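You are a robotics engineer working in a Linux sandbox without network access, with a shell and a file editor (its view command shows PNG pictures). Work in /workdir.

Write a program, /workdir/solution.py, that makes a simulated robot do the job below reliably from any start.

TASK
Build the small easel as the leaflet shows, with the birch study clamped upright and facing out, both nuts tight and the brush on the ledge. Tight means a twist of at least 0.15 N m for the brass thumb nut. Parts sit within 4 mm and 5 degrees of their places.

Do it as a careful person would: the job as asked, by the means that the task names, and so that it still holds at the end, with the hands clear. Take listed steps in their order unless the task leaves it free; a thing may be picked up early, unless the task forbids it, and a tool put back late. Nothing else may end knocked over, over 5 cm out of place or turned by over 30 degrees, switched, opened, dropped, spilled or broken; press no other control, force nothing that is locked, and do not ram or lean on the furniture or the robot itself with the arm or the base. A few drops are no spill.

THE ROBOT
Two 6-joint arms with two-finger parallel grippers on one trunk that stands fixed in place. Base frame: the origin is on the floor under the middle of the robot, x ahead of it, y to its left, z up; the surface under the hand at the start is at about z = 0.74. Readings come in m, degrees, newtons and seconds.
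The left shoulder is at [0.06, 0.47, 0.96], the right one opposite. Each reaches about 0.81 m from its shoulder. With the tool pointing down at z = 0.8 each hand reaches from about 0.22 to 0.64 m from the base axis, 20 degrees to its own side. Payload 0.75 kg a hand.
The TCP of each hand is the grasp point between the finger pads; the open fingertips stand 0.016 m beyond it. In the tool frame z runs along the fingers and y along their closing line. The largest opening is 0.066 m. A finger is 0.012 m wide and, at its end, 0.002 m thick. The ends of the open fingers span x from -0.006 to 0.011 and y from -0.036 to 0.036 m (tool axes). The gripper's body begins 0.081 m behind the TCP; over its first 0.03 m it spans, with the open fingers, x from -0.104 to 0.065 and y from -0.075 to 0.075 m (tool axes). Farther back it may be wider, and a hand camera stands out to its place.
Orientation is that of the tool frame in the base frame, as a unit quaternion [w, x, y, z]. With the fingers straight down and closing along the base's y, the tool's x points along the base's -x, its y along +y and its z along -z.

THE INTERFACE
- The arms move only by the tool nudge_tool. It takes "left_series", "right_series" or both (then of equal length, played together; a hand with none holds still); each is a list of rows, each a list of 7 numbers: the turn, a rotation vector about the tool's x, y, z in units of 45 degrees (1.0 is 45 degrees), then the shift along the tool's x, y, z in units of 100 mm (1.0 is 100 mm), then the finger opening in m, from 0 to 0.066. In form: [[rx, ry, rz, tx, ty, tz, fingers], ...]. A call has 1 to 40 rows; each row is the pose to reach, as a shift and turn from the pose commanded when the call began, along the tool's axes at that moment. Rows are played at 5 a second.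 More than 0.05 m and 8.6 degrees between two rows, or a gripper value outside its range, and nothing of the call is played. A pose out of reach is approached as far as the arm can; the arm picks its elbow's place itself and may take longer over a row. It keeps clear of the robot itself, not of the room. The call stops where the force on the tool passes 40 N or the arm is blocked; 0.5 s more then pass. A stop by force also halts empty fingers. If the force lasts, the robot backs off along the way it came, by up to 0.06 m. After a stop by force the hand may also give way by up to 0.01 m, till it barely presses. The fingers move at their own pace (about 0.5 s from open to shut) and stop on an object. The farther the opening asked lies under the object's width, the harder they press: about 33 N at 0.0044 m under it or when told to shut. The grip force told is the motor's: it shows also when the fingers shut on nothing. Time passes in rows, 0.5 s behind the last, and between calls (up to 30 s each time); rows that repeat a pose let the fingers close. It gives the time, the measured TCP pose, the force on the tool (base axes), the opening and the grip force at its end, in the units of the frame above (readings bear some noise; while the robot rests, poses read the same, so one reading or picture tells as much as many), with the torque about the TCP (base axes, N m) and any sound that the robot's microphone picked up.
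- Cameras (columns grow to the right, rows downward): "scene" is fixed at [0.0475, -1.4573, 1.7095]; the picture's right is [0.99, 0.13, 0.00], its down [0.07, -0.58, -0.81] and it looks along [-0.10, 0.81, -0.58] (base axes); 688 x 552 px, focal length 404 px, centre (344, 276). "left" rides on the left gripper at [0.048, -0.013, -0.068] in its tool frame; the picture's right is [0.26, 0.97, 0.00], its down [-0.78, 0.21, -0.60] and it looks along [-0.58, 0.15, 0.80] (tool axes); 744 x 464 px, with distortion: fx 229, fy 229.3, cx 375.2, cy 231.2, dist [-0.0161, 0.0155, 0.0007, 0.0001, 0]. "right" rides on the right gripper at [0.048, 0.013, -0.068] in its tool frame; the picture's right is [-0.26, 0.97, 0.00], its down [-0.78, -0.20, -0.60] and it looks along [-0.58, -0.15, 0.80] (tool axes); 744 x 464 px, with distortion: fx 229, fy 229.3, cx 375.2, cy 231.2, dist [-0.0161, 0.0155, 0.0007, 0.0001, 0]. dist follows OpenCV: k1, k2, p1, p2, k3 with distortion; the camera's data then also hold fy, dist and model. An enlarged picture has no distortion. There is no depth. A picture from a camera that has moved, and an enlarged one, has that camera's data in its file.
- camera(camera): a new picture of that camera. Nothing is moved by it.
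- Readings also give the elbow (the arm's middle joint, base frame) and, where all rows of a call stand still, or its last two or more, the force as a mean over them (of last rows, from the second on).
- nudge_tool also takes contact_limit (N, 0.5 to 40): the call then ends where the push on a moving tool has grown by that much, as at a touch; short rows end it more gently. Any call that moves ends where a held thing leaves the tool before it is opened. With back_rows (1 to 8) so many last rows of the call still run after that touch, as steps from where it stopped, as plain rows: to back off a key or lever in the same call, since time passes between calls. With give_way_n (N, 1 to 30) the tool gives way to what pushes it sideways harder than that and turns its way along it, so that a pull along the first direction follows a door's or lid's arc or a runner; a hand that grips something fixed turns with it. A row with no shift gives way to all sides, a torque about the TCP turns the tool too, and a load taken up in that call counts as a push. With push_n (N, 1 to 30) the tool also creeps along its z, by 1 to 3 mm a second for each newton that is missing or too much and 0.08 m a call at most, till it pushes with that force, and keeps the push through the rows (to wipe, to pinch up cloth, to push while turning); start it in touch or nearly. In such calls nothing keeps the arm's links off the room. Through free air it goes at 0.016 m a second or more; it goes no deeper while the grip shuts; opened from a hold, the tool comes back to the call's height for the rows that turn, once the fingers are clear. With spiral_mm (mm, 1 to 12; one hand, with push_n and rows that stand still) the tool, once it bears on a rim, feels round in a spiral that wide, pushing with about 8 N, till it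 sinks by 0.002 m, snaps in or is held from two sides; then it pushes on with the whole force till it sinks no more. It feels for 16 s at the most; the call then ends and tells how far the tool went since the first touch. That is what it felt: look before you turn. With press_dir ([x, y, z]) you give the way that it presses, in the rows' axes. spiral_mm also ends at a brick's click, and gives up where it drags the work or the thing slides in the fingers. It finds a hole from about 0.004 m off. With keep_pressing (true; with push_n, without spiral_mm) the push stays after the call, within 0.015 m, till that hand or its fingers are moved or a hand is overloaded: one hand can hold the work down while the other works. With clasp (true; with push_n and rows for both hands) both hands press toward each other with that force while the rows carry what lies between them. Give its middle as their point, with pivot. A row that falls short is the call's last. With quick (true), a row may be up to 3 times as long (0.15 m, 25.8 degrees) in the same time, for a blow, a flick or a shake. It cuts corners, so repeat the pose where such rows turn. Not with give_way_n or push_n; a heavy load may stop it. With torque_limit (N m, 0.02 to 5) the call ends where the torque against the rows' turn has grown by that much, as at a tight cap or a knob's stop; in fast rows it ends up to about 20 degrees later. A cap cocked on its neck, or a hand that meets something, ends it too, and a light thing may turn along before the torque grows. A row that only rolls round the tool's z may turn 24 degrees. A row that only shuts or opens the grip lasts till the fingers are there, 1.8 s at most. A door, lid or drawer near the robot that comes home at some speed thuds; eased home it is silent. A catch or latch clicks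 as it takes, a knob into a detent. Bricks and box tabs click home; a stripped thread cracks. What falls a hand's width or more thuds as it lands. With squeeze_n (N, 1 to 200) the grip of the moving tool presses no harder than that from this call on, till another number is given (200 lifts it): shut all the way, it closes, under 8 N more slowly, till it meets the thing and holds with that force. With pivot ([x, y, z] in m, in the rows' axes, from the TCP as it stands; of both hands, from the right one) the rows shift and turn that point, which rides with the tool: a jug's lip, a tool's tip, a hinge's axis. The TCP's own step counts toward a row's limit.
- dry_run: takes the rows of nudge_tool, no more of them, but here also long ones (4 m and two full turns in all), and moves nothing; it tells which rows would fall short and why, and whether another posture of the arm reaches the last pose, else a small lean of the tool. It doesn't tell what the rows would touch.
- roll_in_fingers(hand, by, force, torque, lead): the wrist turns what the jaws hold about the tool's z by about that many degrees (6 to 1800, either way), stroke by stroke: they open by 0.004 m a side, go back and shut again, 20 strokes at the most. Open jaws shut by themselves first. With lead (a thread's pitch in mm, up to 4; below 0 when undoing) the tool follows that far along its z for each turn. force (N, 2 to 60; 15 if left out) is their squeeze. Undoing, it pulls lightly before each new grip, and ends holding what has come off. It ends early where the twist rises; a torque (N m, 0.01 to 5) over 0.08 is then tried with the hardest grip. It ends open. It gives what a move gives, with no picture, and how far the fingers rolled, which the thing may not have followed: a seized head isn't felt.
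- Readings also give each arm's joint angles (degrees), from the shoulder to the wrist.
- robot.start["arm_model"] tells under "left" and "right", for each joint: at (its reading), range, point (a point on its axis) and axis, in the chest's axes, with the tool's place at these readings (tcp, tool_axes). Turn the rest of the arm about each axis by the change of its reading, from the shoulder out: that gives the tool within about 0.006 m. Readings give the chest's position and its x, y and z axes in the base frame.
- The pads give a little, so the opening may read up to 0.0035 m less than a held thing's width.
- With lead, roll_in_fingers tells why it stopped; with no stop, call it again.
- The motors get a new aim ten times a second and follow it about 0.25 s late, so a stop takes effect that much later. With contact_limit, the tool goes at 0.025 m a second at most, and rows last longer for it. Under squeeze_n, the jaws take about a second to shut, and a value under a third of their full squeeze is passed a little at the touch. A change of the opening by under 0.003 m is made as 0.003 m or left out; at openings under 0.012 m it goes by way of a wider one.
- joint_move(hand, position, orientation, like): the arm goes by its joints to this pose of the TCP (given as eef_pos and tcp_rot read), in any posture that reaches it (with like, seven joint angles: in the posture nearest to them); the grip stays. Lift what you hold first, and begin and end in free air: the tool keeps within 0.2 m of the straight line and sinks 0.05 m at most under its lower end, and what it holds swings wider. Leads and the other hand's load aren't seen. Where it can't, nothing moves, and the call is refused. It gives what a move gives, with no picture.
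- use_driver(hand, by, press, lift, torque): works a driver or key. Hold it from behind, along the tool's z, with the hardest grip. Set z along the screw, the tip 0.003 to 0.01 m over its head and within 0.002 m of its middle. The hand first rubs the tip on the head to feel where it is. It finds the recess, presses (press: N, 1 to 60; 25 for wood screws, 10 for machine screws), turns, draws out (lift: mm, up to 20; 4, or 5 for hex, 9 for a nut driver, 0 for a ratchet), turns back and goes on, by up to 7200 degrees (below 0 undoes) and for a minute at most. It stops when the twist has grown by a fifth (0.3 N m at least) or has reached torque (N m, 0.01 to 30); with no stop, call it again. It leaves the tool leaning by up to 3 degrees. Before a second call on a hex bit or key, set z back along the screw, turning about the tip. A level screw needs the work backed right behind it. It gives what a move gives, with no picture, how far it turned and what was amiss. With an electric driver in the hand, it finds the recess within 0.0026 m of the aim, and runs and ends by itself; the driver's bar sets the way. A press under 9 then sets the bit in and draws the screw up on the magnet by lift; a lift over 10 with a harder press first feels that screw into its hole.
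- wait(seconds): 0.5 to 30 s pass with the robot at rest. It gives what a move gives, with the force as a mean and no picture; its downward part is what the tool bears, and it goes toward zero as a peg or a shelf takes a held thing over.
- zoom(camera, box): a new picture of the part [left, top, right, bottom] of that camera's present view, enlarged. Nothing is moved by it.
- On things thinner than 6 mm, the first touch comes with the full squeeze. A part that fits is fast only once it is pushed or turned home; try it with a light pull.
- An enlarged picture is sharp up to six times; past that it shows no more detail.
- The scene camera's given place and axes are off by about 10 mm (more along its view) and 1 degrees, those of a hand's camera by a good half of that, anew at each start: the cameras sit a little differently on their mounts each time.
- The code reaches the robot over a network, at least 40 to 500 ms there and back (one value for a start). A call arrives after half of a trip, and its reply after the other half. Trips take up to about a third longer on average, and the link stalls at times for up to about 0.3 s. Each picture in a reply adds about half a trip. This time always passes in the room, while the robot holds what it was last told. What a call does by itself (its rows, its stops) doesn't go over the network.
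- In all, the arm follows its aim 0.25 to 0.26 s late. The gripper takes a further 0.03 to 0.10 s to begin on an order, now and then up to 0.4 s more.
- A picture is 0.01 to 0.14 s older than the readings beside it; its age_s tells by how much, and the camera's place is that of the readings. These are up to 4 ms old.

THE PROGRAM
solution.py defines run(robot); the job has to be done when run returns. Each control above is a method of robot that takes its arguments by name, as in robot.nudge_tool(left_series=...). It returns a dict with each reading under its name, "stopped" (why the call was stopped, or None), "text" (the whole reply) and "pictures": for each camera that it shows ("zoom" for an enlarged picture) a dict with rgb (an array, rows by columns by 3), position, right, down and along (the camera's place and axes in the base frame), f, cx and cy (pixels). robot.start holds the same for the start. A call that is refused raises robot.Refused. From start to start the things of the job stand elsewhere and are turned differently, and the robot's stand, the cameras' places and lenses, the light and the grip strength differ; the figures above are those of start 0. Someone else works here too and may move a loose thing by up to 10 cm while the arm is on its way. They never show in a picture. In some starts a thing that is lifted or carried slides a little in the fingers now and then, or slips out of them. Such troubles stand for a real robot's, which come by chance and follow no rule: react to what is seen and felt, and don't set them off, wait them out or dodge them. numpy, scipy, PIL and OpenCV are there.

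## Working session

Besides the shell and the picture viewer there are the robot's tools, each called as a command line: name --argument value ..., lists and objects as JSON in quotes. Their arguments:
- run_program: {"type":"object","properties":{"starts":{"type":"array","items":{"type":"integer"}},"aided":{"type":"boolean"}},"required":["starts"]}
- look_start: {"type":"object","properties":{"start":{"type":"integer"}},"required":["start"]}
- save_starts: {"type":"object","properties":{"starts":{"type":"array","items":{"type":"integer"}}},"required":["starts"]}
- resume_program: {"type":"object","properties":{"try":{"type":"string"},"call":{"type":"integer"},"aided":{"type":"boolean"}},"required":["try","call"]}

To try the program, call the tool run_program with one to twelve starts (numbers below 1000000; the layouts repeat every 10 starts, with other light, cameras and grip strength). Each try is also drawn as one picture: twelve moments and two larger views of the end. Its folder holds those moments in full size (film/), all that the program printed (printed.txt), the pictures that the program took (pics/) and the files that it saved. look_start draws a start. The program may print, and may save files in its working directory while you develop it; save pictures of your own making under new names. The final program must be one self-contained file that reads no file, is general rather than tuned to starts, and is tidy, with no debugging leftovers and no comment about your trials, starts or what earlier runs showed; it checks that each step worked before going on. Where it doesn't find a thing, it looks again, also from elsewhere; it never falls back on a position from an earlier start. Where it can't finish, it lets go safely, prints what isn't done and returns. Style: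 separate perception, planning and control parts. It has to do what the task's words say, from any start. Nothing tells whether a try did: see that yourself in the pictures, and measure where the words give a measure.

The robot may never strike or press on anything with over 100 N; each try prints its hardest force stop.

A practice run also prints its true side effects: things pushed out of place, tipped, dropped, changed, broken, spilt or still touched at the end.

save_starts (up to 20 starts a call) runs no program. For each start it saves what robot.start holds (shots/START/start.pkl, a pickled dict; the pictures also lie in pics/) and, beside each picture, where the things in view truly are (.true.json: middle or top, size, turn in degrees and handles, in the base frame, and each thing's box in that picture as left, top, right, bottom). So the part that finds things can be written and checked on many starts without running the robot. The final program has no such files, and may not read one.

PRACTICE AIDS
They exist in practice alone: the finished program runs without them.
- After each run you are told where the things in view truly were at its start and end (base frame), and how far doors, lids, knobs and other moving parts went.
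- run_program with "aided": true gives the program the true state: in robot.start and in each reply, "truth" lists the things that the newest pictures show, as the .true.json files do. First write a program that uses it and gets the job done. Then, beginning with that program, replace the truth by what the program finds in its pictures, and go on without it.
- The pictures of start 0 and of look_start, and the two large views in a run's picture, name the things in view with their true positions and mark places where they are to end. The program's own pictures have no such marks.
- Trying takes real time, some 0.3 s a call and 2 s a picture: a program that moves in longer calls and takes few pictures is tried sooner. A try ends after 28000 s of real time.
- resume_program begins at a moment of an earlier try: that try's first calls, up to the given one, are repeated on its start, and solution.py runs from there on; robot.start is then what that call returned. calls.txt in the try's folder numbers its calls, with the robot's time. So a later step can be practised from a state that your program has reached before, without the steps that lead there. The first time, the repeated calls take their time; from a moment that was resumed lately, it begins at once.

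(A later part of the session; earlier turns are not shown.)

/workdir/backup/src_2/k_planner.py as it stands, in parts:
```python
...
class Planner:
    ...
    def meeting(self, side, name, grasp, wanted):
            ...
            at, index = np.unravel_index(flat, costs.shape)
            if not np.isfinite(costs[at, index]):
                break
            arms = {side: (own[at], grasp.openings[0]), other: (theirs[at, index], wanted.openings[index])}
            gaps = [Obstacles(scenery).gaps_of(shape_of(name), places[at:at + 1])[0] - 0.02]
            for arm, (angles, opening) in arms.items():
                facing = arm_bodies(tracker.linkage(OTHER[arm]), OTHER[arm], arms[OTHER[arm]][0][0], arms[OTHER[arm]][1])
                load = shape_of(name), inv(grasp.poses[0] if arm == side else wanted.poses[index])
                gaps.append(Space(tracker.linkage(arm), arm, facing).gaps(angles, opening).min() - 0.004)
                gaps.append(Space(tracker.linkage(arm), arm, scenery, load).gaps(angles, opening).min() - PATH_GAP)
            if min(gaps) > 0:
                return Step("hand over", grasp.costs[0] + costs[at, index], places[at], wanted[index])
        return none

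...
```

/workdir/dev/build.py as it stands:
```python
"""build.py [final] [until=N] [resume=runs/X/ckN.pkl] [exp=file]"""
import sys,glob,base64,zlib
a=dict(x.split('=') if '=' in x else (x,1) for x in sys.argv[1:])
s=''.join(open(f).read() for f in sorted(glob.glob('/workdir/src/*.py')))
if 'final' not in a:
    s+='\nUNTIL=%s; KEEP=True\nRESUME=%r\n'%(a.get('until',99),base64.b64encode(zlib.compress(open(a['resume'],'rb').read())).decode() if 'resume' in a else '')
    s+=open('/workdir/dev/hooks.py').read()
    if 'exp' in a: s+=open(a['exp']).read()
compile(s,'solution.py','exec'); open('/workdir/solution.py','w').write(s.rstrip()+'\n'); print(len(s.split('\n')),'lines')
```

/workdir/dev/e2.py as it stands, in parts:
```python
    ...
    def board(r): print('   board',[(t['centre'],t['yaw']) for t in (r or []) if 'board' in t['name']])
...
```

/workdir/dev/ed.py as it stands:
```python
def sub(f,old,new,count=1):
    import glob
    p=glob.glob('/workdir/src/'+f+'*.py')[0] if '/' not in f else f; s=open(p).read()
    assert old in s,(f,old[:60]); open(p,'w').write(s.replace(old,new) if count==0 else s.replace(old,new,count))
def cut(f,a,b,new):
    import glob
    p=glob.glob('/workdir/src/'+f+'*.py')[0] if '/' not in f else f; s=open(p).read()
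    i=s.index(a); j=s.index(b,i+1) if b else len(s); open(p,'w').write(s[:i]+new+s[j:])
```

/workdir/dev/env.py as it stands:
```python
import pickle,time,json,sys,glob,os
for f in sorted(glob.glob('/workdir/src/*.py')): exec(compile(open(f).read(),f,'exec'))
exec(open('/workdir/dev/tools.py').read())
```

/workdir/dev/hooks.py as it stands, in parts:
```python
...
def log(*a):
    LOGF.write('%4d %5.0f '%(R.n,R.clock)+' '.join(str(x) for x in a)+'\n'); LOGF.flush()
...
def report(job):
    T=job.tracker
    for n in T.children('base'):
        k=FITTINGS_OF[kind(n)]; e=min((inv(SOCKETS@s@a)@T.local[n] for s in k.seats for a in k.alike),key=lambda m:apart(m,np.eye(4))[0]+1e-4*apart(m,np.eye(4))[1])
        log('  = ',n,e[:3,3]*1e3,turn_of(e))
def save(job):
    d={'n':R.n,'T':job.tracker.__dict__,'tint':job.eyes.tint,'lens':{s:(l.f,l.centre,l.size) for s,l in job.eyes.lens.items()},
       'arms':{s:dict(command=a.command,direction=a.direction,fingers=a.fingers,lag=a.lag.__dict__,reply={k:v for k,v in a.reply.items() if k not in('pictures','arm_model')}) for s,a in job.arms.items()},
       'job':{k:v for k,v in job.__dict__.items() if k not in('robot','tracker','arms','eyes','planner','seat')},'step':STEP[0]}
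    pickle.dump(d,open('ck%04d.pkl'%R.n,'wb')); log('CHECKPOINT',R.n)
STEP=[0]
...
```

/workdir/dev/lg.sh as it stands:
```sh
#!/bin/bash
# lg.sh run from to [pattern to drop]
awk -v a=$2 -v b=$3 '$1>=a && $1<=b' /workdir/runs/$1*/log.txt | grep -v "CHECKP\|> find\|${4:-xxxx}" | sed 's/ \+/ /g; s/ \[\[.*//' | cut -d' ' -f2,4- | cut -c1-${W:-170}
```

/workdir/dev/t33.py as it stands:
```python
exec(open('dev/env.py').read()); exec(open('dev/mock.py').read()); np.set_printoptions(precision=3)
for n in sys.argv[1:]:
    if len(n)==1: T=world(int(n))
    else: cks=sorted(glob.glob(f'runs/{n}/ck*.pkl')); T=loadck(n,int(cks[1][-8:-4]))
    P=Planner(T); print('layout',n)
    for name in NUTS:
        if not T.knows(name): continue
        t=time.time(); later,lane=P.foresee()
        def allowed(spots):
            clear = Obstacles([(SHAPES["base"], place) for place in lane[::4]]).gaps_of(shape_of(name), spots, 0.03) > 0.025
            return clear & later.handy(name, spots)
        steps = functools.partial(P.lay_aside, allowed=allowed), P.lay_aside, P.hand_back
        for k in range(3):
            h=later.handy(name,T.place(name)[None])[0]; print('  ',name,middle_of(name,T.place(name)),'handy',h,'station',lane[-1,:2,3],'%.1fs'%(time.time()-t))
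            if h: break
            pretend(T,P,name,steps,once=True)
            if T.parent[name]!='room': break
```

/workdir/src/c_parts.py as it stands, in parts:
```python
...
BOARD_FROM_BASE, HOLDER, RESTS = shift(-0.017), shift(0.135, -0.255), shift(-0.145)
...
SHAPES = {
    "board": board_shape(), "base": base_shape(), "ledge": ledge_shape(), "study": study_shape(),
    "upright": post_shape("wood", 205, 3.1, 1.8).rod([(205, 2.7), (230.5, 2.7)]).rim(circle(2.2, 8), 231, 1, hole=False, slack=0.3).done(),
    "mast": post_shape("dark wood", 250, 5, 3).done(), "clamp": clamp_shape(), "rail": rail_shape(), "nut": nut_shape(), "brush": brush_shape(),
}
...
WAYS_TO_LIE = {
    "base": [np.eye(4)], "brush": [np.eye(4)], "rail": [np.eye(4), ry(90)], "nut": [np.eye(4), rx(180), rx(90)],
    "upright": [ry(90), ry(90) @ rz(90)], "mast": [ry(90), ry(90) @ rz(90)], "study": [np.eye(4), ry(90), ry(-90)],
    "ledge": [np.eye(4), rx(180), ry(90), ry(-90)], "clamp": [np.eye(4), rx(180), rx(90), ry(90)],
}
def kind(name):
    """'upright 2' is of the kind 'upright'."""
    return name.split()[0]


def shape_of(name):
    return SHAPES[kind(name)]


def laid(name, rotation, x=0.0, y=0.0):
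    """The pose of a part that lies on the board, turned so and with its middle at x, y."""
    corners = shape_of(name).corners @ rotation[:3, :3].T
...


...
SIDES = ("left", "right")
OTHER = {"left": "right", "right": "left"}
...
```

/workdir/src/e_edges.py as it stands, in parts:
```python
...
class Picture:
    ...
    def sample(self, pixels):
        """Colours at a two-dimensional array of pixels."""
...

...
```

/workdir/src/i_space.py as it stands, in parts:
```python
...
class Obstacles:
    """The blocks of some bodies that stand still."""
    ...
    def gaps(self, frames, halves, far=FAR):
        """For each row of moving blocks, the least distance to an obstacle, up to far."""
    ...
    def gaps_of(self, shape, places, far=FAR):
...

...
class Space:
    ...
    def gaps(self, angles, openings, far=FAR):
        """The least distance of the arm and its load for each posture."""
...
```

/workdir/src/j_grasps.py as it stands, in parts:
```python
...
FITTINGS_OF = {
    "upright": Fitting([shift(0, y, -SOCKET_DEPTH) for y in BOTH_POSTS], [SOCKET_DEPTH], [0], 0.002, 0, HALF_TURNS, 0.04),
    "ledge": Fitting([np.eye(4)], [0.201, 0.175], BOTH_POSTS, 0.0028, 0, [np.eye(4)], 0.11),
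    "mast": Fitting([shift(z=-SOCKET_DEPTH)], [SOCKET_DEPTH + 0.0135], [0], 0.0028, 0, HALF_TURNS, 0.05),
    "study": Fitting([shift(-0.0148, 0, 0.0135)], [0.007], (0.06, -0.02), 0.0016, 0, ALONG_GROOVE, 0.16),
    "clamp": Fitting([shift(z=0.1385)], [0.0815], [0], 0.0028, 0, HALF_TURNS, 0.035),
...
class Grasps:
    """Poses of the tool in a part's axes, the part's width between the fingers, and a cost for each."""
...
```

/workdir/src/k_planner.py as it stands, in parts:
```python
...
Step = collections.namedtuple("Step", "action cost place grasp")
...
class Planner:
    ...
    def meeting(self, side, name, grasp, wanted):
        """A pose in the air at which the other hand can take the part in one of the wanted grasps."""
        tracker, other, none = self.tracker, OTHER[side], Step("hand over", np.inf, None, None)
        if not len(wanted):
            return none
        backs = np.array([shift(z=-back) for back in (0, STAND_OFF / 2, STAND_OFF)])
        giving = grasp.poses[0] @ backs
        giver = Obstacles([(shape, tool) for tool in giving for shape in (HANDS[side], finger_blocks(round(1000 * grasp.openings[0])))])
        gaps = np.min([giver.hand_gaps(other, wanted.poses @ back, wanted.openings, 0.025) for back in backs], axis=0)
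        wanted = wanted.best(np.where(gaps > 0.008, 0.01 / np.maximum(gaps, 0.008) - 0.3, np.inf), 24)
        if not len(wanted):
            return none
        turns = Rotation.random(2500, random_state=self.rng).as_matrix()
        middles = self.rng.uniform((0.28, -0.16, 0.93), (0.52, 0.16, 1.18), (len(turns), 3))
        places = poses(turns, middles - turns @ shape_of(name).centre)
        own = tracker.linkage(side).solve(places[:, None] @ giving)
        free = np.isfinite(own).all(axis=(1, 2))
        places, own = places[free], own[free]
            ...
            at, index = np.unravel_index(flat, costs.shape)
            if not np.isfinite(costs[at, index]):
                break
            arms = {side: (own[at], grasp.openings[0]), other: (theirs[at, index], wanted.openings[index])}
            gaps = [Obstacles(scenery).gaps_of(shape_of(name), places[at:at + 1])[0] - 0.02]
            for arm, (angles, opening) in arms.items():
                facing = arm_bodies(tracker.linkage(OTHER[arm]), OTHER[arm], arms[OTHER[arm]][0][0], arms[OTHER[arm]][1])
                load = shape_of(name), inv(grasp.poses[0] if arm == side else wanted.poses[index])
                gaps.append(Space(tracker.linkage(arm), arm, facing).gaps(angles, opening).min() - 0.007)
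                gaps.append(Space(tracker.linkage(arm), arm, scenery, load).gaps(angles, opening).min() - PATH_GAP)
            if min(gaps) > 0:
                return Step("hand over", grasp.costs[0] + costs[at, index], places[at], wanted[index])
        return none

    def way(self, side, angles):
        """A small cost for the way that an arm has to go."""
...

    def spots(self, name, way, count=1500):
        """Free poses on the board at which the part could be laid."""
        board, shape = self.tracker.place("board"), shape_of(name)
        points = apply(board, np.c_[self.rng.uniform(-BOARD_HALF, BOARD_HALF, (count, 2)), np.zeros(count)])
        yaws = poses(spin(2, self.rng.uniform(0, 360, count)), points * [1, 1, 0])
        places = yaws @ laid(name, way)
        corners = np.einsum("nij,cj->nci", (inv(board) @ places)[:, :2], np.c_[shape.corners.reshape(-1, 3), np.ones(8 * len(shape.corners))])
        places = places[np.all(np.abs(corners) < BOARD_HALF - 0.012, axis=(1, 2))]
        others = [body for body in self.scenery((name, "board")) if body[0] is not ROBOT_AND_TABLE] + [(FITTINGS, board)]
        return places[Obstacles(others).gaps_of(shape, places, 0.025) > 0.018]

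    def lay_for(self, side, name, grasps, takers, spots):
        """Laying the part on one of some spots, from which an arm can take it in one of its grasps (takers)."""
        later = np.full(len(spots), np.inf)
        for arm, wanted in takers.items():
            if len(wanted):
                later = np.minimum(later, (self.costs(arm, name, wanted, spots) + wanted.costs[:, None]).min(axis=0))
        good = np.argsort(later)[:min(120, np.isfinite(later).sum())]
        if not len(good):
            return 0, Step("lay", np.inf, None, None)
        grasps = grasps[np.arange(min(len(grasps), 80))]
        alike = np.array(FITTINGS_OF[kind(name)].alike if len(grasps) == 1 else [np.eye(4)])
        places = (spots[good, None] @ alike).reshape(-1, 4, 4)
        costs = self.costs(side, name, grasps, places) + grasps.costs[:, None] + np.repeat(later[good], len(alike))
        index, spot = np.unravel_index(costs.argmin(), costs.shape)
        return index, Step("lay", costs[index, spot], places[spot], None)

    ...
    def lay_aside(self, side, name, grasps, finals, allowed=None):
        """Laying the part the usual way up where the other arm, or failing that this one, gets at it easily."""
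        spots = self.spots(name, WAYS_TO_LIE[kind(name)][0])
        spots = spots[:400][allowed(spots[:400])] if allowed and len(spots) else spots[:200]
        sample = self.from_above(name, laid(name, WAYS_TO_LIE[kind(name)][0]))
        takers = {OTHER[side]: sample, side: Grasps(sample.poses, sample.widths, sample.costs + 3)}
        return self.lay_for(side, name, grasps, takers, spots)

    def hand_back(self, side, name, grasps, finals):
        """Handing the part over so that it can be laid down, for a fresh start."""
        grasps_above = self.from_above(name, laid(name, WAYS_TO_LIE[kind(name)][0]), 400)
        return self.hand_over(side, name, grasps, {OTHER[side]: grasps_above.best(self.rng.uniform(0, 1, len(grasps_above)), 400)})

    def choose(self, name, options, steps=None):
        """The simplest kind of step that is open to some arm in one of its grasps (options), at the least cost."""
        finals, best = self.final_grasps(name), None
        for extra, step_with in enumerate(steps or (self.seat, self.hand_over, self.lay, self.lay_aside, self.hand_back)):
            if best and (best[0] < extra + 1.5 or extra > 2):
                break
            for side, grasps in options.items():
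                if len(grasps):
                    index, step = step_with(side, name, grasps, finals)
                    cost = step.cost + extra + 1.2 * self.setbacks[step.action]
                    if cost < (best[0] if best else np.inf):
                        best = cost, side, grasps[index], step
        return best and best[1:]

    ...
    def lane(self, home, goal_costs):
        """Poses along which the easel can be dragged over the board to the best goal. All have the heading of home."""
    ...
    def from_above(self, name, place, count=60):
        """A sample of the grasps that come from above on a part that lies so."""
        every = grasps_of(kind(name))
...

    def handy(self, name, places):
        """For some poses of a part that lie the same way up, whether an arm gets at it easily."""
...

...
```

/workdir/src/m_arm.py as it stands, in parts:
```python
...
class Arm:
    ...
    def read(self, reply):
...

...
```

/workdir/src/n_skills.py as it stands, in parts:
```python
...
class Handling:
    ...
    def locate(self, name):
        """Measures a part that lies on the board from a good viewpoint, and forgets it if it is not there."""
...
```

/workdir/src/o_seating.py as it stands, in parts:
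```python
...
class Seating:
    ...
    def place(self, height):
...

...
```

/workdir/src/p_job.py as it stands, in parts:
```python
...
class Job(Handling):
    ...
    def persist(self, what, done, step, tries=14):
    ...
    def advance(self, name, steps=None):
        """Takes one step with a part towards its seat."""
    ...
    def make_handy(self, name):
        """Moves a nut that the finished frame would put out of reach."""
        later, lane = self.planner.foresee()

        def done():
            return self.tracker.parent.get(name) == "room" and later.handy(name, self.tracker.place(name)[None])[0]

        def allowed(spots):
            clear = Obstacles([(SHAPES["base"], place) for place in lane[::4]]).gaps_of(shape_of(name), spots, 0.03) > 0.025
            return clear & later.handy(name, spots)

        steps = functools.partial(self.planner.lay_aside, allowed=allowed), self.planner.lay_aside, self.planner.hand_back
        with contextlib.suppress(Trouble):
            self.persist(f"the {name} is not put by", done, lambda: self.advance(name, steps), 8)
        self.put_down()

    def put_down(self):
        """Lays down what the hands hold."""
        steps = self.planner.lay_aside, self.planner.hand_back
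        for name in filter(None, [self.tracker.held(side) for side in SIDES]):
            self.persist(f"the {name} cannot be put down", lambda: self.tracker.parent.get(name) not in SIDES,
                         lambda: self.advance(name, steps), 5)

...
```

```bash
cd /workdir; python - <<'EOF'
exec(open('/workdir/dev/ed.py').read())
sub('k_','np.where(gaps > 0.008, 0.01 / np.maximum(gaps, 0.008) - 0.3, np.inf), 24)','np.where(gaps > 0.0045, 0.01 / np.maximum(gaps, 0.0045) - 0.3 + 3 * (gaps < 0.008), np.inf), 24)')
sub('k_','gaps(angles, opening).min() - 0.007)','gaps(angles, opening).min() - 0.004)')
cut('p_','        def done():\n            return self.tracker.parent.get(name) == "room"','        self.put_down()','''        def allowed(places, gap=0.025):
            clear = Obstacles([(SHAPES["base"], place) for place in lane[::3]]).gaps_of(shape_of(name), places) > gap
            return clear & later.handy(name, places)

        def done():
            return self.tracker.parent.get(name) == "room" and allowed(self.tracker.place(name)[None], 0.005)[0]

        steps = functools.partial(self.planner.lay_aside, allowed=allowed), self.planner.hand_back
        with contextlib.suppress(Trouble):
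            if not done():
                self.locate(name)
        with contextlib.suppress(Trouble):
            self.persist(f"the {name} is not put by", done, lambda: self.advance(name, steps), 8)
''')
EOF
sed -i 's/, P.lay_aside, P.hand_back/, P.hand_back/; s/lane\[::4\]/lane[::3]/' dev/t33.py
(python dev/t33.py 027_start21 027_start22 3 > /tmp/a.txt 2>&1 &  python dev/t33.py 027_start25 027_start27 027_start29 > /tmp/b.txt 2>&1; wait); cat /tmp/a.txt /tmp/b.txt
```

```text
layout 027_start21
   nut 1 [0.603 0.028 0.763] handy True station [ 0.392 -0.3  ] 0.3s
   nut 2 [0.625 0.121 0.759] handy False station [ 0.392 -0.3  ] 0.1s
  nut 2: left picks at [ 0.17  -0.098  9.487] az -23 pitch 57 q [-34  56  62  11  30 143]
      hand over cost 6.0 az -77 pitch 49 q [ -54   10   70  -17   62 -131] [ 0.33  -0.     1.139] 1.7s
         to [-0.931 -1.11  10.112]
      lay cost 0.2 az 27 pitch 75 q [ 68  49  70 -12  51  48] [0.307 0.045 0.759] 0.6s
   nut 2 [0.307 0.045 0.759] handy True station [ 0.392 -0.3  ] 2.4s
layout 027_start22
   nut 1 [0.372 0.054 0.76 ] handy True station [ 0.412 -0.295] 0.1s
   nut 2 [0.67  0.258 0.753] handy False station [ 0.412 -0.295] 0.1s
  nut 2: left picks at [-0.196  0.    11.987] az 10 pitch 58 q [-25  58  59  29  40 133]
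      hand over cost 5.4 az -4 pitch -13 q [-70  31  96 115  79 123] [0.42  0.04  1.056] 1.0s
         to [0.  1.5 8. ]
    nut 2 NO PLAN
layout 3
   nut 1 [0.655 0.118 0.759] handy False station [ 0.399 -0.26 ] 0.1s
  nut 1: left picks at [-1.031  0.595 11.413] az -49 pitch 53 q [ -26   62   52  -25   34 -141]
      lay cost 1.3 az -98 pitch 53 q [-38  33 112 -70  34 -61] [0.346 0.104 0.759] 0.6s
   nut 1 [0.346 0.104 0.759] handy True station [ 0.399 -0.26 ] 0.7s
   nut 2 [0.656 0.227 0.759] handy True station [ 0.399 -0.26 ] 0.1s
layout 027_start25
   nut 1 [0.582 0.008 0.762] handy False station [ 0.414 -0.31 ] 0.3s
  nut 1: right picks at [-0.765 -0.912  9.587] az 51 pitch 51 q [ 40  64  46  13  32 -19]
      lay cost 2.8 az 87 pitch 52 q [ 57  37 104  73  19 -97] [0.298 0.008 0.759] 3.3s
   nut 1 [0.298 0.008 0.759] handy True station [ 0.414 -0.31 ] 3.6s
   nut 2 [0.327 0.211 0.759] handy True station [ 0.414 -0.31 ] 0.1s
layout 027_start27
   nut 1 [0.612 0.171 0.76 ] handy True station [ 0.392 -0.311] 0.1s
   nut 2 [ 0.63  -0.106  0.753] handy False station [ 0.392 -0.311] 0.0s
  nut 2: right picks at [-0.739 -0.13   9.299] az 13 pitch 60 q [  36   65   44  -16   45 -133]
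      hand over cost 2.6 az 98 pitch 21 q [ 28  10 101  76  65  30] [ 0.375 -0.09   1.062] 1.0s
         to [ 0.    -1.449  7.612]
      lay cost 0.5 az 172 pitch 75 q [-56  49  71 -12  71 137] [0.307 0.04  0.759] 0.6s
   nut 2 [0.307 0.04  0.759] handy True station [ 0.392 -0.311] 1.6s
layout 027_start29
   nut 1 [0.62  0.075 0.762] handy False station [ 0.39  -0.306] 0.1s
  nut 1: left picks at [-0.682  0.813  9.439] az -68 pitch 49 q [-27  62  52 -41  40  40]
      lay cost 1.5 az -100 pitch 45 q [-45  37 111 -87  35 131] [0.314 0.041 0.759] 0.6s
   nut 1 [0.314 0.041 0.759] handy True station [ 0.39  -0.306] 0.7s
   nut 2 [ 0.589 -0.099  0.759] handy False station [ 0.39  -0.306] 0.1s
    nut 2 NO PLAN
```

```bash
cd /workdir; python - <<'EOF'
exec(open('/workdir/dev/ed.py').read())
sub('k_','np.where(gaps > 0.0045, 0.01 / np.maximum(gaps, 0.0045) - 0.3 + 3 * (gaps < 0.008), np.inf), 24)','np.where(gaps > 0.008, 0.01 / np.maximum(gaps, 0.008) - 0.3, np.inf), 24)')
sub('k_','gaps(angles, opening).min() - 0.004)','gaps(angles, opening).min() - 0.007)')
sub('k_','''        board, shape = self.tracker.place("board"), shape_of(name)
''','''        board, shape = self.tracker.place("board"), shape_of(name)
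        if name == "study":
            return board @ HOLDER[None]
''')
cut('k_','        good = np.argsort(later)','        places = (spots[good','''        alike = np.array([move for move in FITTINGS_OF[kind(name)].alike if not move[:3, 3].any()])
        grasps = grasps[np.arange(min(len(grasps), 80 if len(alike) < 3 else 12))]
        good = np.argsort(later)[:min(120, 12000 // (len(grasps) * len(alike)), np.isfinite(later).sum())]
        if not len(good):
            return 0, Step("lay", np.inf, None, None)
''')
cut('k_','        takers = {OTHER[side]: sample','    def hand_back','''        takers = {OTHER[side]: sample, side: Grasps(sample.poses, sample.widths, sample.costs + (0.5 if allowed else 3))}
        return self.lay_for(side, name, grasps, takers, spots)

    def lay_over(self, side, name, grasps, finals):
        """Laying the part another way up, from which an arm can take it so as to lay it the usual way."""
        usual, *others = WAYS_TO_LIE[kind(name)]
        takers = dict.fromkeys(SIDES, self.from_above(name, laid(name, usual), 150))
        options = [self.lay_for(side, name, grasps, takers, self.spots(name, way)[:100]) for way in others]
        return min(options, key=lambda option: option[1].cost, default=(0, Step("lay", np.inf, None, None)))

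''')
sub('k_','(self.seat, self.hand_over, self.lay, self.lay_aside, self.hand_back)','(self.seat, self.hand_over, self.lay, self.lay_aside, self.hand_back, self.lay_over)')
sub('p_','steps = functools.partial(self.planner.lay_aside, allowed=allowed), self.planner.hand_back','steps = functools.partial(self.planner.lay_aside, allowed=allowed), *self.planner.ways_down()')
sub('p_','''        steps = self.planner.lay_aside, self.planner.hand_back
''','')
sub('p_','lambda: self.advance(name, steps), 5)','lambda: self.advance(name, self.planner.ways_down()), 5)')
sub('k_','    def choose(','''    def ways_down(self):
        """The kinds of step that bring a part back onto the board."""
        return self.lay_aside, self.hand_back, self.lay_over

    def choose(''')
sub('k_','(self.seat, self.hand_over, self.lay, self.lay_aside, self.hand_back, self.lay_over)','(self.seat, self.hand_over, self.lay, *self.ways_down())')
EOF
sed -i 's/, P.hand_back/, *P.ways_down()/' dev/t33.py; sed -i 's/for k in range(3):/for k in range(4):/' dev/t33.py
(python dev/t33.py 027_start21 027_start22 3 > /tmp/a.txt 2>&1 &  python dev/t33.py 027_start25 027_start27 027_start29 > /tmp/b.txt 2>&1; wait); cat /tmp/a.txt /tmp/b.txt
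```

```text
layout 027_start21
   nut 1 [0.603 0.028 0.763] handy True station [ 0.392 -0.3  ] 0.3s
   nut 2 [0.625 0.121 0.759] handy False station [ 0.392 -0.3  ] 0.1s
  nut 2: left picks at [ 0.17  -0.098  9.487] az -23 pitch 57 q [-34  56  62  11  30 143]
      lay cost 0.8 az 49 pitch 82 q [-27  41  84   9  54 -80] [0.515 0.272 0.763] 2.9s
   nut 2 [0.515 0.272 0.763] handy True station [ 0.392 -0.3  ] 3.0s
layout 027_start22
   nut 1 [0.372 0.054 0.76 ] handy True station [ 0.412 -0.295] 0.1s
   nut 2 [0.67  0.258 0.753] handy False station [ 0.412 -0.295] 0.1s
  nut 2: left picks at [-0.196  0.    11.987] az 10 pitch 58 q [-25  58  59  29  40 133]
      lay cost 1.3 az -83 pitch 82 q [ -53   52   62   -4   59 -147] [0.392 0.009 0.763] 2.0s
   nut 2 [0.392 0.009 0.763] handy True station [ 0.412 -0.295] 2.1s
layout 3
   nut 1 [0.655 0.118 0.759] handy False station [ 0.399 -0.26 ] 0.1s
  nut 1: left picks at [-1.031  0.595 11.413] az -49 pitch 53 q [ -26   62   52  -25   34 -141]
      lay cost 1.2 az -118 pitch 53 q [-35  38 102 -53  49 -58] [0.346 0.108 0.759] 0.8s
   nut 1 [0.346 0.108 0.759] handy True station [ 0.399 -0.26 ] 1.0s
   nut 2 [0.656 0.227 0.759] handy True station [ 0.399 -0.26 ] 0.1s
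layout 027_start25
   nut 1 [0.582 0.008 0.762] handy False station [ 0.414 -0.31 ] 0.3s
  nut 1: right picks at [-0.912 -0.765  9.587] az 42 pitch 51 q [43 64 47 -1 30  3]
      lay cost 1.4 az 103 pitch 52 q [  50   40   97   60   34 -102] [ 0.315 -0.003  0.759] 1.1s
   nut 1 [ 0.315 -0.003  0.759] handy True station [ 0.414 -0.31 ] 1.4s
   nut 2 [0.327 0.211 0.759] handy True station [ 0.414 -0.31 ] 0.1s
layout 027_start27
   nut 1 [0.612 0.171 0.76 ] handy True station [ 0.392 -0.311] 0.1s
   nut 2 [ 0.63  -0.106  0.753] handy False station [ 0.392 -0.311] 0.1s
  nut 2: right picks at [-0.739 -0.13   9.299] az 13 pitch 60 q [  36   65   44  -16   45 -133]
      hand over cost 2.7 az 120 pitch 13 q [33 10 98 78 83 96] [ 0.286 -0.075  1.108] 1.5s
         to [ 0.    -1.386  7.426]
      lay cost 0.6 az -175 pitch 68 q [-53  52  66 -19  75 130] [0.312 0.036 0.759] 0.7s
   nut 2 [0.312 0.036 0.759] handy True station [ 0.392 -0.311] 2.3s
layout 027_start29
   nut 1 [0.62  0.075 0.762] handy False station [ 0.39  -0.306] 0.1s
  nut 1: left picks at [ 0.682 -0.813  9.061] az -68 pitch 49 q [ -27   62   53  -42   39 -139]
      lay cost 1.2 az -88 pitch 45 q [ -48   35  117 -109   28  -38] [0.309 0.044 0.759] 0.7s
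   nut 1 [0.309 0.044 0.759] handy True station [ 0.39  -0.306] 0.9s
   nut 2 [ 0.589 -0.099  0.759] handy False station [ 0.39  -0.306] 0.1s
  nut 2: right picks at [-1.19   0.     9.587] az 0 pitch 52 q [ 43  56  64 -41  38  70]
      lay cost 2.0 az 92 pitch 52 q [ 65  66  43  26  40 -43] [0.304 0.187 0.759] 0.6s
   nut 2 [0.304 0.187 0.759] handy True station [ 0.39  -0.306] 0.7s
```

```bash
cd /workdir; python - <<'EOF'
exec(open('/workdir/dev/ed.py').read())
sub('p_','''            return self.tracker.parent.get(name) == "room" and allowed(self.tracker.place(name)[None], 0.005)[0]
''','''            place = self.tracker.parent.get(name) == "room" and self.tracker.place(name)
            return np.any(place) and place[2, 2] > 0.97 and allowed(place[None], 0.005)[0]
''')
EOF
cat > dev/e13.py <<'EOF'
def experiment(job):
    for k,step in enumerate(job.steps()):
        if k>=12: STEP[0]=k; log('STEP',k); save(job); step(); report(job)
EOF
python dev/build.py resume=runs/020_start4/ck0439.pkl exp=dev/e13.py
```

```text
2816 lines
```

resume_program --try "020_start4" --call 439

```text
start 4: the program ran to its end; ended at 1765 s after 535 calls; force stops 0; side effects: ez brush is still touched; picture: runs/028_start4/film.png
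truly, at the start (base frame, m): easel upright middle [0.475, 0.151, 0.759], turned -92.0 degrees; easel upright middle [0.485, 0.209, 0.759], turned -88.0 degrees; easel mast middle [0.465, 0.257, 0.759], turned -89.0 degrees; easel ledge middle [0.337, -0.31, 0.761], turned -93.0 degrees; birch study middle [0.625, -0.275, 0.813], turned -90.0 degrees; easel clamp block middle [0.572, -0.311, 0.763], turned 15.0 degrees; easel head rail middle [0.443, 0.327, 0.758], turned 178.0 degrees; sable brush middle [0.345, -0.02, 0.765], turned -106.0 degrees; brass thumb nut middle [0.634, 0.204, 0.759], turned -67.0 degrees; brass thumb nut middle [0.661, 0.132, 0.759], turned 148.0 degrees; easel base middle [0.507, -0.02, 0.774], turned -90.0 degrees; easel work board middle [0.49, -0.02, 0.759], turned -90.0 degrees; folded painting t-shirt middle [0.47, 0.515, 0.771], turned -89.0 degrees; folded painting t-shirt middle [0.48, 0.519, 0.75], turned -91.0 degrees
truly, at the end (base frame, m): easel upright middle [0.501, -0.091, 0.878], turned -91.0 degrees; easel upright middle [0.503, 0.048, 0.878], turned -91.0 degrees; easel mast middle [0.504, -0.022, 0.887], turned -91.0 degrees; easel ledge middle [0.472, -0.021, 0.807], turned -91.0 degrees; birch study middle [0.486, -0.019, 0.871], turned -91.0 degrees; easel clamp block middle [0.515, -0.022, 0.934], turned -91.0 degrees; easel head rail middle [0.524, -0.022, 0.972], turned -91.0 degrees; sable brush middle [0.346, -0.015, 0.831], turned 67.0 degrees; brass thumb nut middle [0.525, -0.091, 0.987], turned 112.0 degrees; brass thumb nut middle [0.526, 0.047, 0.987], turned -78.0 degrees; easel work board middle [0.49, -0.02, 0.759], turned -90.0 degrees; easel base middle [0.509, -0.022, 0.774], turned -91.0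 degrees; easel leaflet middle [0.857, -0.085, 0.873], turned -102.0 degrees; folded painting t-shirt middle [0.47, 0.515, 0.771], turned -89.0 degrees; folded painting t-shirt middle [0.48, 0.519, 0.75], turned -91.0 degrees
Trying again: the nut 2 is not where it was
Trying again: the nut 2 did not come up
Trying again: there is no way to handle the brush
Trying again: there is no way to handle the brush
Trying again: there is no way to handle the brush
Trying again: there is no way to handle the brush
Trying again: there is no way to handle the brush
Trying again: there is no way to handle the brush
Trying again: there is no way to handle the brush
Trying again: there is no way to handle the brush
Trying again: there is no way to handle the brush
Trying again: there is no way to handle the brush
Trying again: there is no way to handle the brush
Trying again: there is no way to handle the brush
Trying again: there is no way to handle the brush
Not done: the brush is not fitted
calls 974 clock 1764.7 real 1662 cpu 52
```

```bash
cd /workdir; W=150 dev/lg.sh 028 0 9999 'END\|move \| see \|grip \|> watch' | head -190
```

```text
439 STEP 12
439 PLAN nut 1 [right,pinch[ 3.8 -0.9 7.4] z[-0. -0. -1.] y[-0.3 -1. 0. ],seat 0.6] [37. 27. 62. 6. 98. 79.]
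443 * nut 1 offs [-1. -5.2 39.3] turn [ 0.1 1.2 -0.3] doubt 0.82 pinch [ 4.4 -1.1 6. ] z [ 1. -0.5 -57.3]
443 > line_up 0.0170
449 * nut 1 offs [ 0.6 -0. 16.8] turn [-0.3 -0.1 0.4] doubt 0.60 pinch [ 4.4 -1.1 6. ] z [ 0.8 -0.4 -57.3]
449 > lower 0.0040
452 * nut 1 offs [ 1. -0.4 12.8] turn [-1.3 0.3 0.2] doubt 0.92 pinch [ 4.3 -1.2 6. ] z [ 0.3 -0.4 -57.3]
452 > lower 0.0040
455 * nut 1 offs [-1.8 1. 7. ] turn [1.6 1.7 0.6] doubt 1.88 pinch [ 0.5 0. 11. ] z [ 1.4 -3.3 -57.2]
455 > park left
457 * twist 0.026 idle 0.060 roll 125 small 0
461 * twist -0.041 idle 0.043 roll -124 small 0
462 * nut height 6.96 [-3.1 2.1 7.2]
465 * twist 0.069 idle 0.043 roll -42 small 0
466 * twist 0.063 idle 0.060 roll 41 small 0
467 * twist 0.108 idle 0.062 roll 124 small 0
471 * twist -0.045 idle 0.063 roll -125 small 0
472 * nut height 6.51 [-0.5 0.2 6.8]
474 * twist 0.117 idle 0.063 roll -42 small 0
475 * twist 0.093 idle 0.066 roll 41 small 0
476 * twist 0.048 idle 0.069 roll 124 small 0
480 * twist -0.006 idle 0.066 roll -124 small 0
481 * nut height 5.91 [-0.6 -0.3 6.7]
483 * twist 0.016 idle 0.066 roll -41 small 0
484 * twist 0.070 idle 0.063 roll 42 small 0
485 * twist 0.054 idle 0.066 roll 125 small 0
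489 * twist -0.062 idle 0.063 roll -125 small 0
490 * nut height 5.28 [-1.6 0.9 7.1]
493 * twist 0.096 idle 0.063 roll -42 small 0
494 * twist 0.056 idle 0.066 roll 41 small 0
495 * twist 0.089 idle 0.063 roll 125 small 0
499 * twist -0.050 idle 0.066 roll -125 small 0
500 * nut height 4.66 [-1.4 0.2 6.3]
503 * twist 0.032 idle 0.066 roll -42 small 0
504 * twist 0.077 idle 0.063 roll 41 small 0
505 ! nudge_tool stopped in row 13 (right hand): the torque grew by the amount asked; the commanded pose is now the measured one
505 > resume
507 * twist -0.030 idle 0.066 roll 108 small 0
508 * twist 0.087 idle 0.066 roll 112 small 5
509 * twist 0.063 idle 0.066 roll 116 small 4
510 * twist 0.038 idle 0.066 roll 119 small 3
511 * twist 0.032 idle 0.066 roll 123 small 2
515 * twist -0.055 idle 0.066 roll -125 small 1
516 * nut height 3.97 [-2. -0.8 6.5]
519 * twist 0.068 idle 0.066 roll -121 small 1
520 ! nudge_tool stopped in row 6 (right hand): the torque grew by the amount asked; the commanded pose is now the measured one
520 > resume
522 * twist -0.020 idle 0.068 roll -97 small 0
523 * twist 0.044 idle 0.068 roll -93 small 5
524 * twist 0.089 idle 0.068 roll -89 small 4
525 * twist 0.086 idle 0.068 roll -85 small 3
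526 * twist 0.085 idle 0.068 roll -81 small 2
527 * twist 0.047 idle 0.068 roll -77 small 1
528 * twist 0.063 idle 0.066 roll -10 small 0
529 * twist 0.030 idle 0.063 roll 57 small 0
530 * twist 0.085 idle 0.063 roll 125 small 0
534 * twist -0.056 idle 0.063 roll -125 small 0
535 * nut height 3.24 [0.1 1.5 6.4]
538 * twist 0.042 idle 0.063 roll -42 small 0
539 * twist 0.083 idle 0.063 roll 42 small 0
540 * twist 0.032 idle 0.063 roll 125 small 0
544 * twist -0.031 idle 0.063 roll -124 small 0
545 * nut height 2.52 [-1.9 1.3 5.9]
550 * twist 0.077 idle 0.063 roll -42 small 0
551 * twist 0.085 idle 0.063 roll 41 small 0
552 * twist 0.066 idle 0.066 roll 125 small 0
556 * twist -0.020 idle 0.066 roll -124 small 0
557 * nut height 1.85 [-1.8 0.2 6.1]
560 * twist 0.091 idle 0.066 roll -42 small 0
561 * twist 0.329 idle 0.067 roll 40 small 0
565 * twist 0.452 idle 0.067 roll 43 small 5
568 > let_go right
572 * nut height 1.01 [ 0.5 0.8 56.6]
572 = study [1.1 0.1 1.1] [-0. 1.5 0. ]
572 = mast [0.2 0.4 0.4] [0.1 1.4 0. ]
572 = upright 1 [ 2.1 -3.1 0.9] [-1.2 0.2 -0.7]
572 = upright 2 [-1.4 0.3 0.6] [0.2 1.7 0.2]
572 = rail [5.5 0.2 0.4] [-0.2 1.2 -0.1]
572 = clamp [ 4. 0.2 -0.8] [0.1 4.6 0.2]
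572 = nut 1 [-3.7 -1.6 1.1] [ 0.4 -1.4 -3.1]
572 = ledge [ 0.4 -0.7 0.7] [-0. -0.2 0.1]
572 STEP 13
572 PLAN nut 2 [left,pinch[ 0.8 -1. 11.2] z[ 0.3 -0.4 -0.9] y[-0.8 -0.6 0. ],lay 0.8] [ -50. 52. 67. -32. 43. -114.]
572 > reach_for left nut 2 pinch[ 0.8 -1. 11.2] z[ 0.3 -0.4 -0.9] y[-0.8 -0.6 0. ]
575 > locate nut 2
579 TROUBLE the nut 2 is not where it was
584 PLAN nut 2 [left,pinch[ 0. -1.4 8.4] z[ 0. -0.3 -1. ] y[-1. -0. 0.],lay 0.4] [ -51. 51. 66. -12. 51. -136.]
584 > reach_for left nut 2 pinch[ 0. -1.4 8.4] z[ 0. -0.3 -1. ] y[-1. -0. 0.]
593 PLAN nut 2 [left,pinch[-0.1 -0.9 9. ] z[-0. -0.2 -1. ] y[-1. 0. 0.],lay 0.3] [ -53. 54. 59. -11. 56. -135.]
593 > lay left nut 2 lay 0.3
593 > park right
599 > let_go left
603 PLAN nut 2 [right,pinch[1.5 0.3 8.2] z[ 0.1 0. -1. ] y[ 0.2 -1. 0. ],seat 0.2] [ 24. 11. 87. -1. 86. -140.]
603 > reach_for right nut 2 pinch[1.5 0.3 8.2] z[ 0.1 0. -1. ] y[ 0.2 -1. 0. ]
603 > park left
612 ! nudge_tool stopped in row 6 (right hand): the held thing left the tool; the commanded pose is now the measured one
612 > resume
614 TROUBLE the nut 2 did not come up
615 > let_go right
624 PLAN nut 2 [right,pinch[-1. 1.1 8.2] z[-0.1 0.1 -1. ] y[0.8 0.6 0. ],seat 0.2] [ 24. 11. 87. -1. 86. -140.]
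624 > reach_for right nut 2 pinch[-1. 1.1 8.2] z[-0.1 0.1 -1. ] y[0.8 0.6 0. ]
635 PLAN nut 2 [right,pinch[-1.3 1.6 8.5] z[-0.1 0.1 -1. ] y[0.8 0.6 0. ],seat 0.0] [ 24. 11. 87. -2. 87. -138.]
635 > park left
641 * nut 2 offs [-1.5 -1. 33.8] turn [ 0.5 -1.6 -0.5] doubt 0.77 pinch [-1.6 1.7 8.7] z [ -5.6 5.7 -56.7]
641 > line_up 0.0170
647 * nut 2 offs [-0.5 -0.2 16.9] turn [-0. -0.4 0.4] doubt 0.64 pinch [-1.6 1.7 8.6] z [ -5.7 5.8 -56.7]
652 * nut 2 offs [-0.2 -0.2 16.6] turn [0.3 0.2 0.2] doubt 0.58 pinch [-1.5 1.6 8.5] z [ -5.6 5.7 -56.7]
652 > lower 0.0040
655 * nut 2 offs [-1.5 0.2 6.8] turn [-0.9 -1.3 0.8] doubt 0.86 pinch [-1.5 1.5 8.5] z [ -6.8 6.8 -56.5]
655 > park left
658 * twist 0.043 idle 0.060 roll -51 small 0
659 * twist 0.051 idle 0.052 roll 34 small 0
660 * twist 0.167 idle 0.051 roll 73 small 0
661 * twist 0.076 idle 0.051 roll 72 small 5
662 * twist 0.065 idle 0.051 roll 70 small 4
663 * twist 0.148 idle 0.051 roll 68 small 3
664 * twist 0.090 idle 0.051 roll 67 small 5
665 * twist 0.084 idle 0.051 roll 65 small 4
666 * twist 0.026 idle 0.051 roll 64 small 3
667 * twist 0.071 idle 0.051 roll 63 small 2
668 * twist 0.106 idle 0.051 roll 61 small 1
669 * twist 0.084 idle 0.055 roll 118 small 0
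670 * twist 0.073 idle 0.060 roll 118 small 0
671 * twist 0.072 idle 0.066 roll 118 small 0
672 * twist 0.083 idle 0.072 roll 118 small 0
673 * twist 0.092 idle 0.072 roll 118 small 0
674 * twist 0.074 idle 0.073 roll 118 small 0
675 * twist 0.075 idle 0.073 roll 118 small 0
676 * twist 0.091 idle 0.074 roll 118 small 0
677 * twist 0.074 idle 0.074 roll 118 small 0
678 * twist 0.058 idle 0.074 roll 118 small 0
679 * twist 0.055 idle 0.074 roll 118 small 0
680 * twist 0.135 idle 0.074 roll 118 small 0
681 * twist 0.091 idle 0.074 roll 118 small 0
682 * twist 0.090 idle 0.074 roll 118 small 0
683 * twist 0.121 idle 0.074 roll 118 small 0
684 * twist 0.091 idle 0.075 roll 118 small 0
685 * twist 0.094 idle 0.079 roll 118 small 0
686 * twist 0.049 idle 0.083 roll 118 small 0
687 * twist 0.088 idle 0.079 roll 118 small 0
688 * twist 0.081 idle 0.083 roll 118 small 0
689 * twist 0.081 idle 0.082 roll 118 small 0
690 * twist 0.131 idle 0.081 roll 118 small 0
691 * twist 0.081 idle 0.082 roll 118 small 0
692 * twist 0.069 idle 0.081 roll 118 small 0
693 * twist 0.098 idle 0.081 roll 118 small 0
694 * twist 0.090 idle 0.081 roll 118 small 0
695 * twist 0.081 idle 0.082 roll 118 small 0
696 * twist 0.085 idle 0.081 roll 118 small 0
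697 * twist 0.059 idle 0.082 roll 118 small 0
701 * twist -0.030 idle 0.081 roll -123 small 0
702 * nut height 6.51 [-0.3 1.1 6.6]
705 * twist 0.060 idle 0.081 roll -41 small 0
706 * twist 0.090 idle 0.081 roll 41 small 0
707 * twist 0.053 idle 0.081 roll 125 small 0
711 * twist -0.067 idle 0.081 roll -123 small 0
712 * nut height 6.02 [-1.6 -0.8 6.4]
715 * twist 0.056 idle 0.081 roll -41 small 0
716 * twist 0.077 idle 0.081 roll 41 small 0
717 * twist 0.063 idle 0.081 roll 125 small 0
721 * twist -0.032 idle 0.081 roll -124 small 0
722 * nut height 5.32 [-0.2 -0.1 6.5]
724 * twist 0.039 idle 0.081 roll -41 small 0
725 * twist 0.072 idle 0.081 roll 42 small 0
726 * twist 0.047 idle 0.081 roll 124 small 0
730 * twist -0.038 idle 0.079 roll -126 small 0
731 * nut height 4.42 [-1.5 0.2 6.5]
735 * twist 0.062 idle 0.079 roll -43 small 0
736 * twist 0.070 idle 0.077 roll 40 small 0
737 * twist 0.058 idle 0.076 roll 124 small 0
741 * twist -0.030 idle 0.075 roll -126 small 0
742 * nut height 3.65 [-0.6 0.4 6.9]
744 * twist 0.098 idle 0.075 roll -43 small 0
745 * twist 0.054 idle 0.076 roll 41 small 0
746 * twist 0.056 idle 0.075 roll 124 small 0
750 * twist -0.038 idle 0.074 roll -123 small 0
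751 * nut height 3.13 [-0. -0.8 6.3]
753 * twist 0.057 idle 0.074 roll -41 small 0
754 * twist 0.078 idle 0.074 roll 42 small 0
755 * twist 0.091 idle 0.074 roll 124 small 0
759 * twist -0.048 idle 0.075 roll -126 small 0
760 * nut height 2.40 [-1.9 -1.1 6.4]
763 * twist 0.038 idle 0.075 roll -43 small 0
764 * twist 0.063 idle 0.074 roll 40 small 0
765 * twist 0.086 idle 0.074 roll 124 small 0
769 * twist -0.056 idle 0.074 roll -126 small 0
770 * nut height 1.58 [-0.9 -0.3 6.6]
772 * twist 0.082 idle 0.074 roll -43 small 0
773 ! nudge_tool stopped in row 15 (right hand): the torque grew by the amount asked; the commanded pose is now the measured one
773 > resume
```

```bash
cd /workdir; W=150 dev/lg.sh 028 774 9999 'END\|move \| see \|grip \|> watch\|twist 0.0\|TROUBLE there\|None\| = ' | head -90;  W=150 dev/lg.sh 028 572 614 ' = ' | head -70
```

```text
775 * twist -0.021 idle 0.075 roll 37 small 0
776 * twist 0.267 idle 0.075 roll 41 small 5
777 * twist 0.305 idle 0.075 roll 44 small 5
781 * twist 0.336 idle 0.075 roll 47 small 5
785 * twist 0.322 idle 0.075 roll 50 small 5
789 * twist 0.364 idle 0.075 roll 53 small 5
793 * twist 0.304 idle 0.075 roll 57 small 5
797 * twist 0.406 idle 0.075 roll 60 small 5
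801 * twist 0.368 idle 0.075 roll 62 small 5
805 * twist 0.397 idle 0.075 roll 65 small 5
809 * twist 0.361 idle 0.075 roll 68 small 5
813 * twist 0.303 idle 0.075 roll 71 small 5
817 * twist 0.321 idle 0.075 roll 74 small 5
821 * twist 0.255 idle 0.075 roll 78 small 5
822 * twist 0.204 idle 0.075 roll 81 small 5
823 * twist 0.189 idle 0.075 roll 84 small 5
825 * twist 0.228 idle 0.075 roll 91 small 4
826 * twist 0.251 idle 0.075 roll 94 small 5
827 * twist 0.414 idle 0.075 roll 97 small 5
831 * twist 0.417 idle 0.075 roll 100 small 5
835 * twist 0.365 idle 0.075 roll 102 small 5
839 * twist 0.377 idle 0.075 roll 105 small 5
843 * twist 0.310 idle 0.075 roll 108 small 5
847 * twist 0.258 idle 0.075 roll 111 small 5
848 * twist 0.232 idle 0.075 roll 114 small 5
849 * twist 0.145 idle 0.075 roll 118 small 5
850 * twist 0.169 idle 0.075 roll 121 small 4
854 * twist -0.031 idle 0.075 roll -126 small 5
855 * nut height 1.04 [-0.6 2.2 7.1]
858 * twist 0.216 idle 0.075 roll -123 small 5
859 * twist 0.135 idle 0.075 roll -119 small 5
860 * twist 0.145 idle 0.075 roll -116 small 4
861 * twist 0.292 idle 0.075 roll -112 small 5
865 * twist 0.377 idle 0.075 roll -109 small 5
869 * twist 0.408 idle 0.075 roll -106 small 5
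873 * twist 0.406 idle 0.075 roll -103 small 5
876 > let_go right
880 * nut height 1.55 [ 1.3 -1.6 58.7]
880 STEP 14
880 PLAN drag base 29 [right,pinch[-72. 107. 13.] z[ 0.5 0. -0.9] y[0. 1. 0.],26] [502.8 -13.2 751.1]
881 > reach_for right base pinch[-72. 107. 13.] z[ 0.5 0. -0.9] y[0. 1. 0.]
892 * drag base [ 430.8 -241.2 751. ] yaw -0.9 wrist -2.7 friction 6.7
895 * drag base [ 455.3 -231.4 751. ] yaw -3.3 wrist -2.8 friction 7.3
898 * drag base [ 477.4 -191. 751. ] yaw -1.1 wrist -0.4 friction 7.9
901 * drag base [ 479.6 -165.2 751. ] yaw 0.0 wrist 0.5 friction 8.3
904 * drag base [ 479.5 -138.5 751.1] yaw 0.6 wrist 0.5 friction 7.9
907 * drag base [ 480.8 -124.1 751.1] yaw -0.1 wrist -0.4 friction 8.4
910 * drag base [479.3 -91.3 751.2] yaw 0.1 wrist -0.6 friction 8.2
913 * drag base [479.9 -75.8 751.3] yaw -0.1 wrist -1.1 friction 8.8
916 * drag base [485. -56.9 751.1] yaw -1.7 wrist -2.0 friction 10.0
916 > let_go right
921 PLAN drag base 4 [right,pinch[ -72. -107. 13.] z[ 0.8 0. -0.6] y[0. 1. 0.],4] [502.8 -13.2 751.1]
922 > reach_for right base pinch[ -72. -107. 13.] z[ 0.8 0. -0.6] y[0. 1. 0.]
932 * drag base [487.8 -54.8 750.7] yaw -0.8 wrist 1.3 friction 5.4
935 * drag base [504.4 -16.2 751.5] yaw -0.2 wrist 2.0 friction 6.2
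938 * drag base [504.6 -15.9 751.2] yaw -0.2 wrist 2.0 friction 6.7
941 * drag base [505. -15.8 750.8] yaw -0.1 wrist 2.1 friction 7.2
944 * drag base [504.6 -15. 750.9] yaw -0.2 wrist 2.3 friction 7.3
947 * drag base [504.3 -15.1 751.1] yaw -0.2 wrist 2.4 friction 7.4
947 > let_go right
952 STEP 15
952 PLAN brush [right,pinch[ 0. 0. -1.5] z[ 0. -0. -1.] y[-1. -0. 0.],seat 0.7] [ 61. 46. 72. -46. 51. -3.]
952 > reach_for right brush pinch[ 0. 0. -1.5] z[ 0. -0. -1.] y[-1. -0. 0.]
974 TROUBLE the brush is not fitted
572 see 572 right base 0.95/242 rail 0.65/241 nut 1 0.63/106
572 * nut height 1.01 [ 0.5 0.8 56.6]
572 STEP 13
572 PLAN nut 2 [left,pinch[ 0.8 -1. 11.2] z[ 0.3 -0.4 -0.9] y[-0.8 -0.6 0. ],lay 0.8] [ -50. 52. 67. -32. 43. -114.]
572 > reach_for left nut 2 pinch[ 0.8 -1. 11.2] z[ 0.3 -0.4 -0.9] y[-0.8 -0.6 0. ]
573 move left 439mm err [ 0.5 -0.2 -0.7] 0.3deg F [-5.7 1.6 1.3] w 35.6
574 grip left 37.2 -> 35.6 0.0
575 see 575 left BAD-nut 2 0.00/88/s0.00
575 > locate nut 2
575 > watch left [0.6 0.2 0.8] [nut 2]
576 move left 19mm err [ 0.4 -0.2 -0.6] 0.4deg F [-5.6 3.2 0.5] w 35.6
577 see 577 left BAD-nut 2 0.00/112/s0.00
577 > watch right [0.6 0.2 0.8] [nut 2]
578 move right 353mm err [-1.1 -0.6 -5. ] 0.7deg F [ 0.2 -1.4 2.8] w 35.6
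579 see 579 right BAD-nut 2 0.00/123/s0.00
579 TROUBLE the nut 2 is not where it was
580 grip left 66.0 -> 65.5 0.0
581 grip right 66.0 -> 65.5 0.0
582 move left 393mm err [ 2.5 -1.9 -2.1] 0.4deg F [ 3.6 -2. 1.6] w 65.5
584 see 583 left base 0.90/134 board 0.96/157
584 see 584 left nut 2 0.70/112
584 PLAN nut 2 [left,pinch[ 0. -1.4 8.4] z[ 0. -0.3 -1. ] y[-1. -0. 0.],lay 0.4] [ -51. 51. 66. -12. 51. -136.]
584 > reach_for left nut 2 pinch[ 0. -1.4 8.4] z[ 0. -0.3 -1. ] y[-1. -0. 0.]
585 grip left 37.2 -> 37.4 0.1
586 move left 382mm err [1.1 0. 0.2] 0.2deg F [ 0.5 -0.3 1.2] w 37.4
586 grip left 37.2 -> 37.4 0.0
587 see 587 left nut 2 0.95/76
588 move left 34mm err [-0. 1.1 -0.7] 0.2deg F [-1.1 0.4 0.9] w 37.4
589 see 589 left nut 2 0.82/76
590 move left 20mm err [1.1 0.6 0.3] 0.3deg F [-6.3 2.3 2.1] w 37.4
591 grip left 0.0 -> 23.8 33.2
592 move left 55mm err [ 0.6 -0.9 -1.7] 0.3deg F [ 0.4 0.1 -3.8] w 23.8
593 see 593 left nut 2 0.64/101
593 PLAN nut 2 [left,pinch[-0.1 -0.9 9. ] z[-0. -0.2 -1. ] y[-1. 0. 0.],lay 0.3] [ -53. 54. 59. -11. 56. -135.]
593 > lay left nut 2 lay 0.3
593 > park right
594 move right 626mm err [-0.3 0.2 -0.8] 0.1deg F [3.2 1. 1.8] w 65.5
595 move left 332mm err [ 0.2 -1.5 0.3] 0.5deg F [-2.1 2. 0.9] w 23.8
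596 see 596 left board 0.93/50 nut 2 0.76/46
597 move left 44mm err [-0.1 -0.6 1.2] 0.3deg F [1.1 0.1 1.1] w 23.8
598 see 598 left nut 2 0.71/99
599 move left 16mm contact err [ 1.3 -1.3 4.1] 0.6deg F [-2.6 4.4 3.5] w 23.8
599 > let_go left
601 grip left 35.8 -> 35.6 0.1
602 move left 50mm contact err [ 0.1 0.1 -0.9] 0.1deg F [ 3.1 -5.4 -1.6] w 35.6
603 see 603 left nut 2 0.94/76
603 PLAN nut 2 [right,pinch[1.5 0.3 8.2] z[ 0.1 0. -1. ] y[ 0.2 -1. 0. ],seat 0.2] [ 24. 11. 87. -1. 86. -140.]
603 > reach_for right nut 2 pinch[1.5 0.3 8.2] z[ 0.1 0. -1. ] y[ 0.2 -1. 0. ]
603 > park left
604 move left 505mm err [0.6 1.6 0.8] 0.2deg F [ 1. -1.1 -0.3] w 35.6
605 grip right 37.2 -> 37.4 0.1
606 move right 476mm err [ 0.3 -0. 0.1] 0.3deg F [-3.1 -5.3 0.5] w 37.4
606 grip right 37.2 -> 37.4 0.1
607 see 607 right nut 2 0.74/96
608 move right 30mm err [-0.2 0.5 1. ] 0.3deg F [-2.9 -3.9 0.7] w 37.4
609 see 609 right nut 2 0.75/108
610 move right 21mm err [ 0.7 0.1 -0. ] 0.4deg F [-1.5 -3.4 0.6] w 37.4
611 grip right 0.0 -> 23.4 33.0
612 ! nudge_tool stopped in row 6 (right hand): the held thing left the tool; the commanded pose is now the measured one
612 > resume
614 move right 55mm STOPPED err [-0.6 1.2 -3.1] 0.6deg F [0.6 0.3 0.3] w 0.0
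614 TROUBLE the nut 2 did not come up
```

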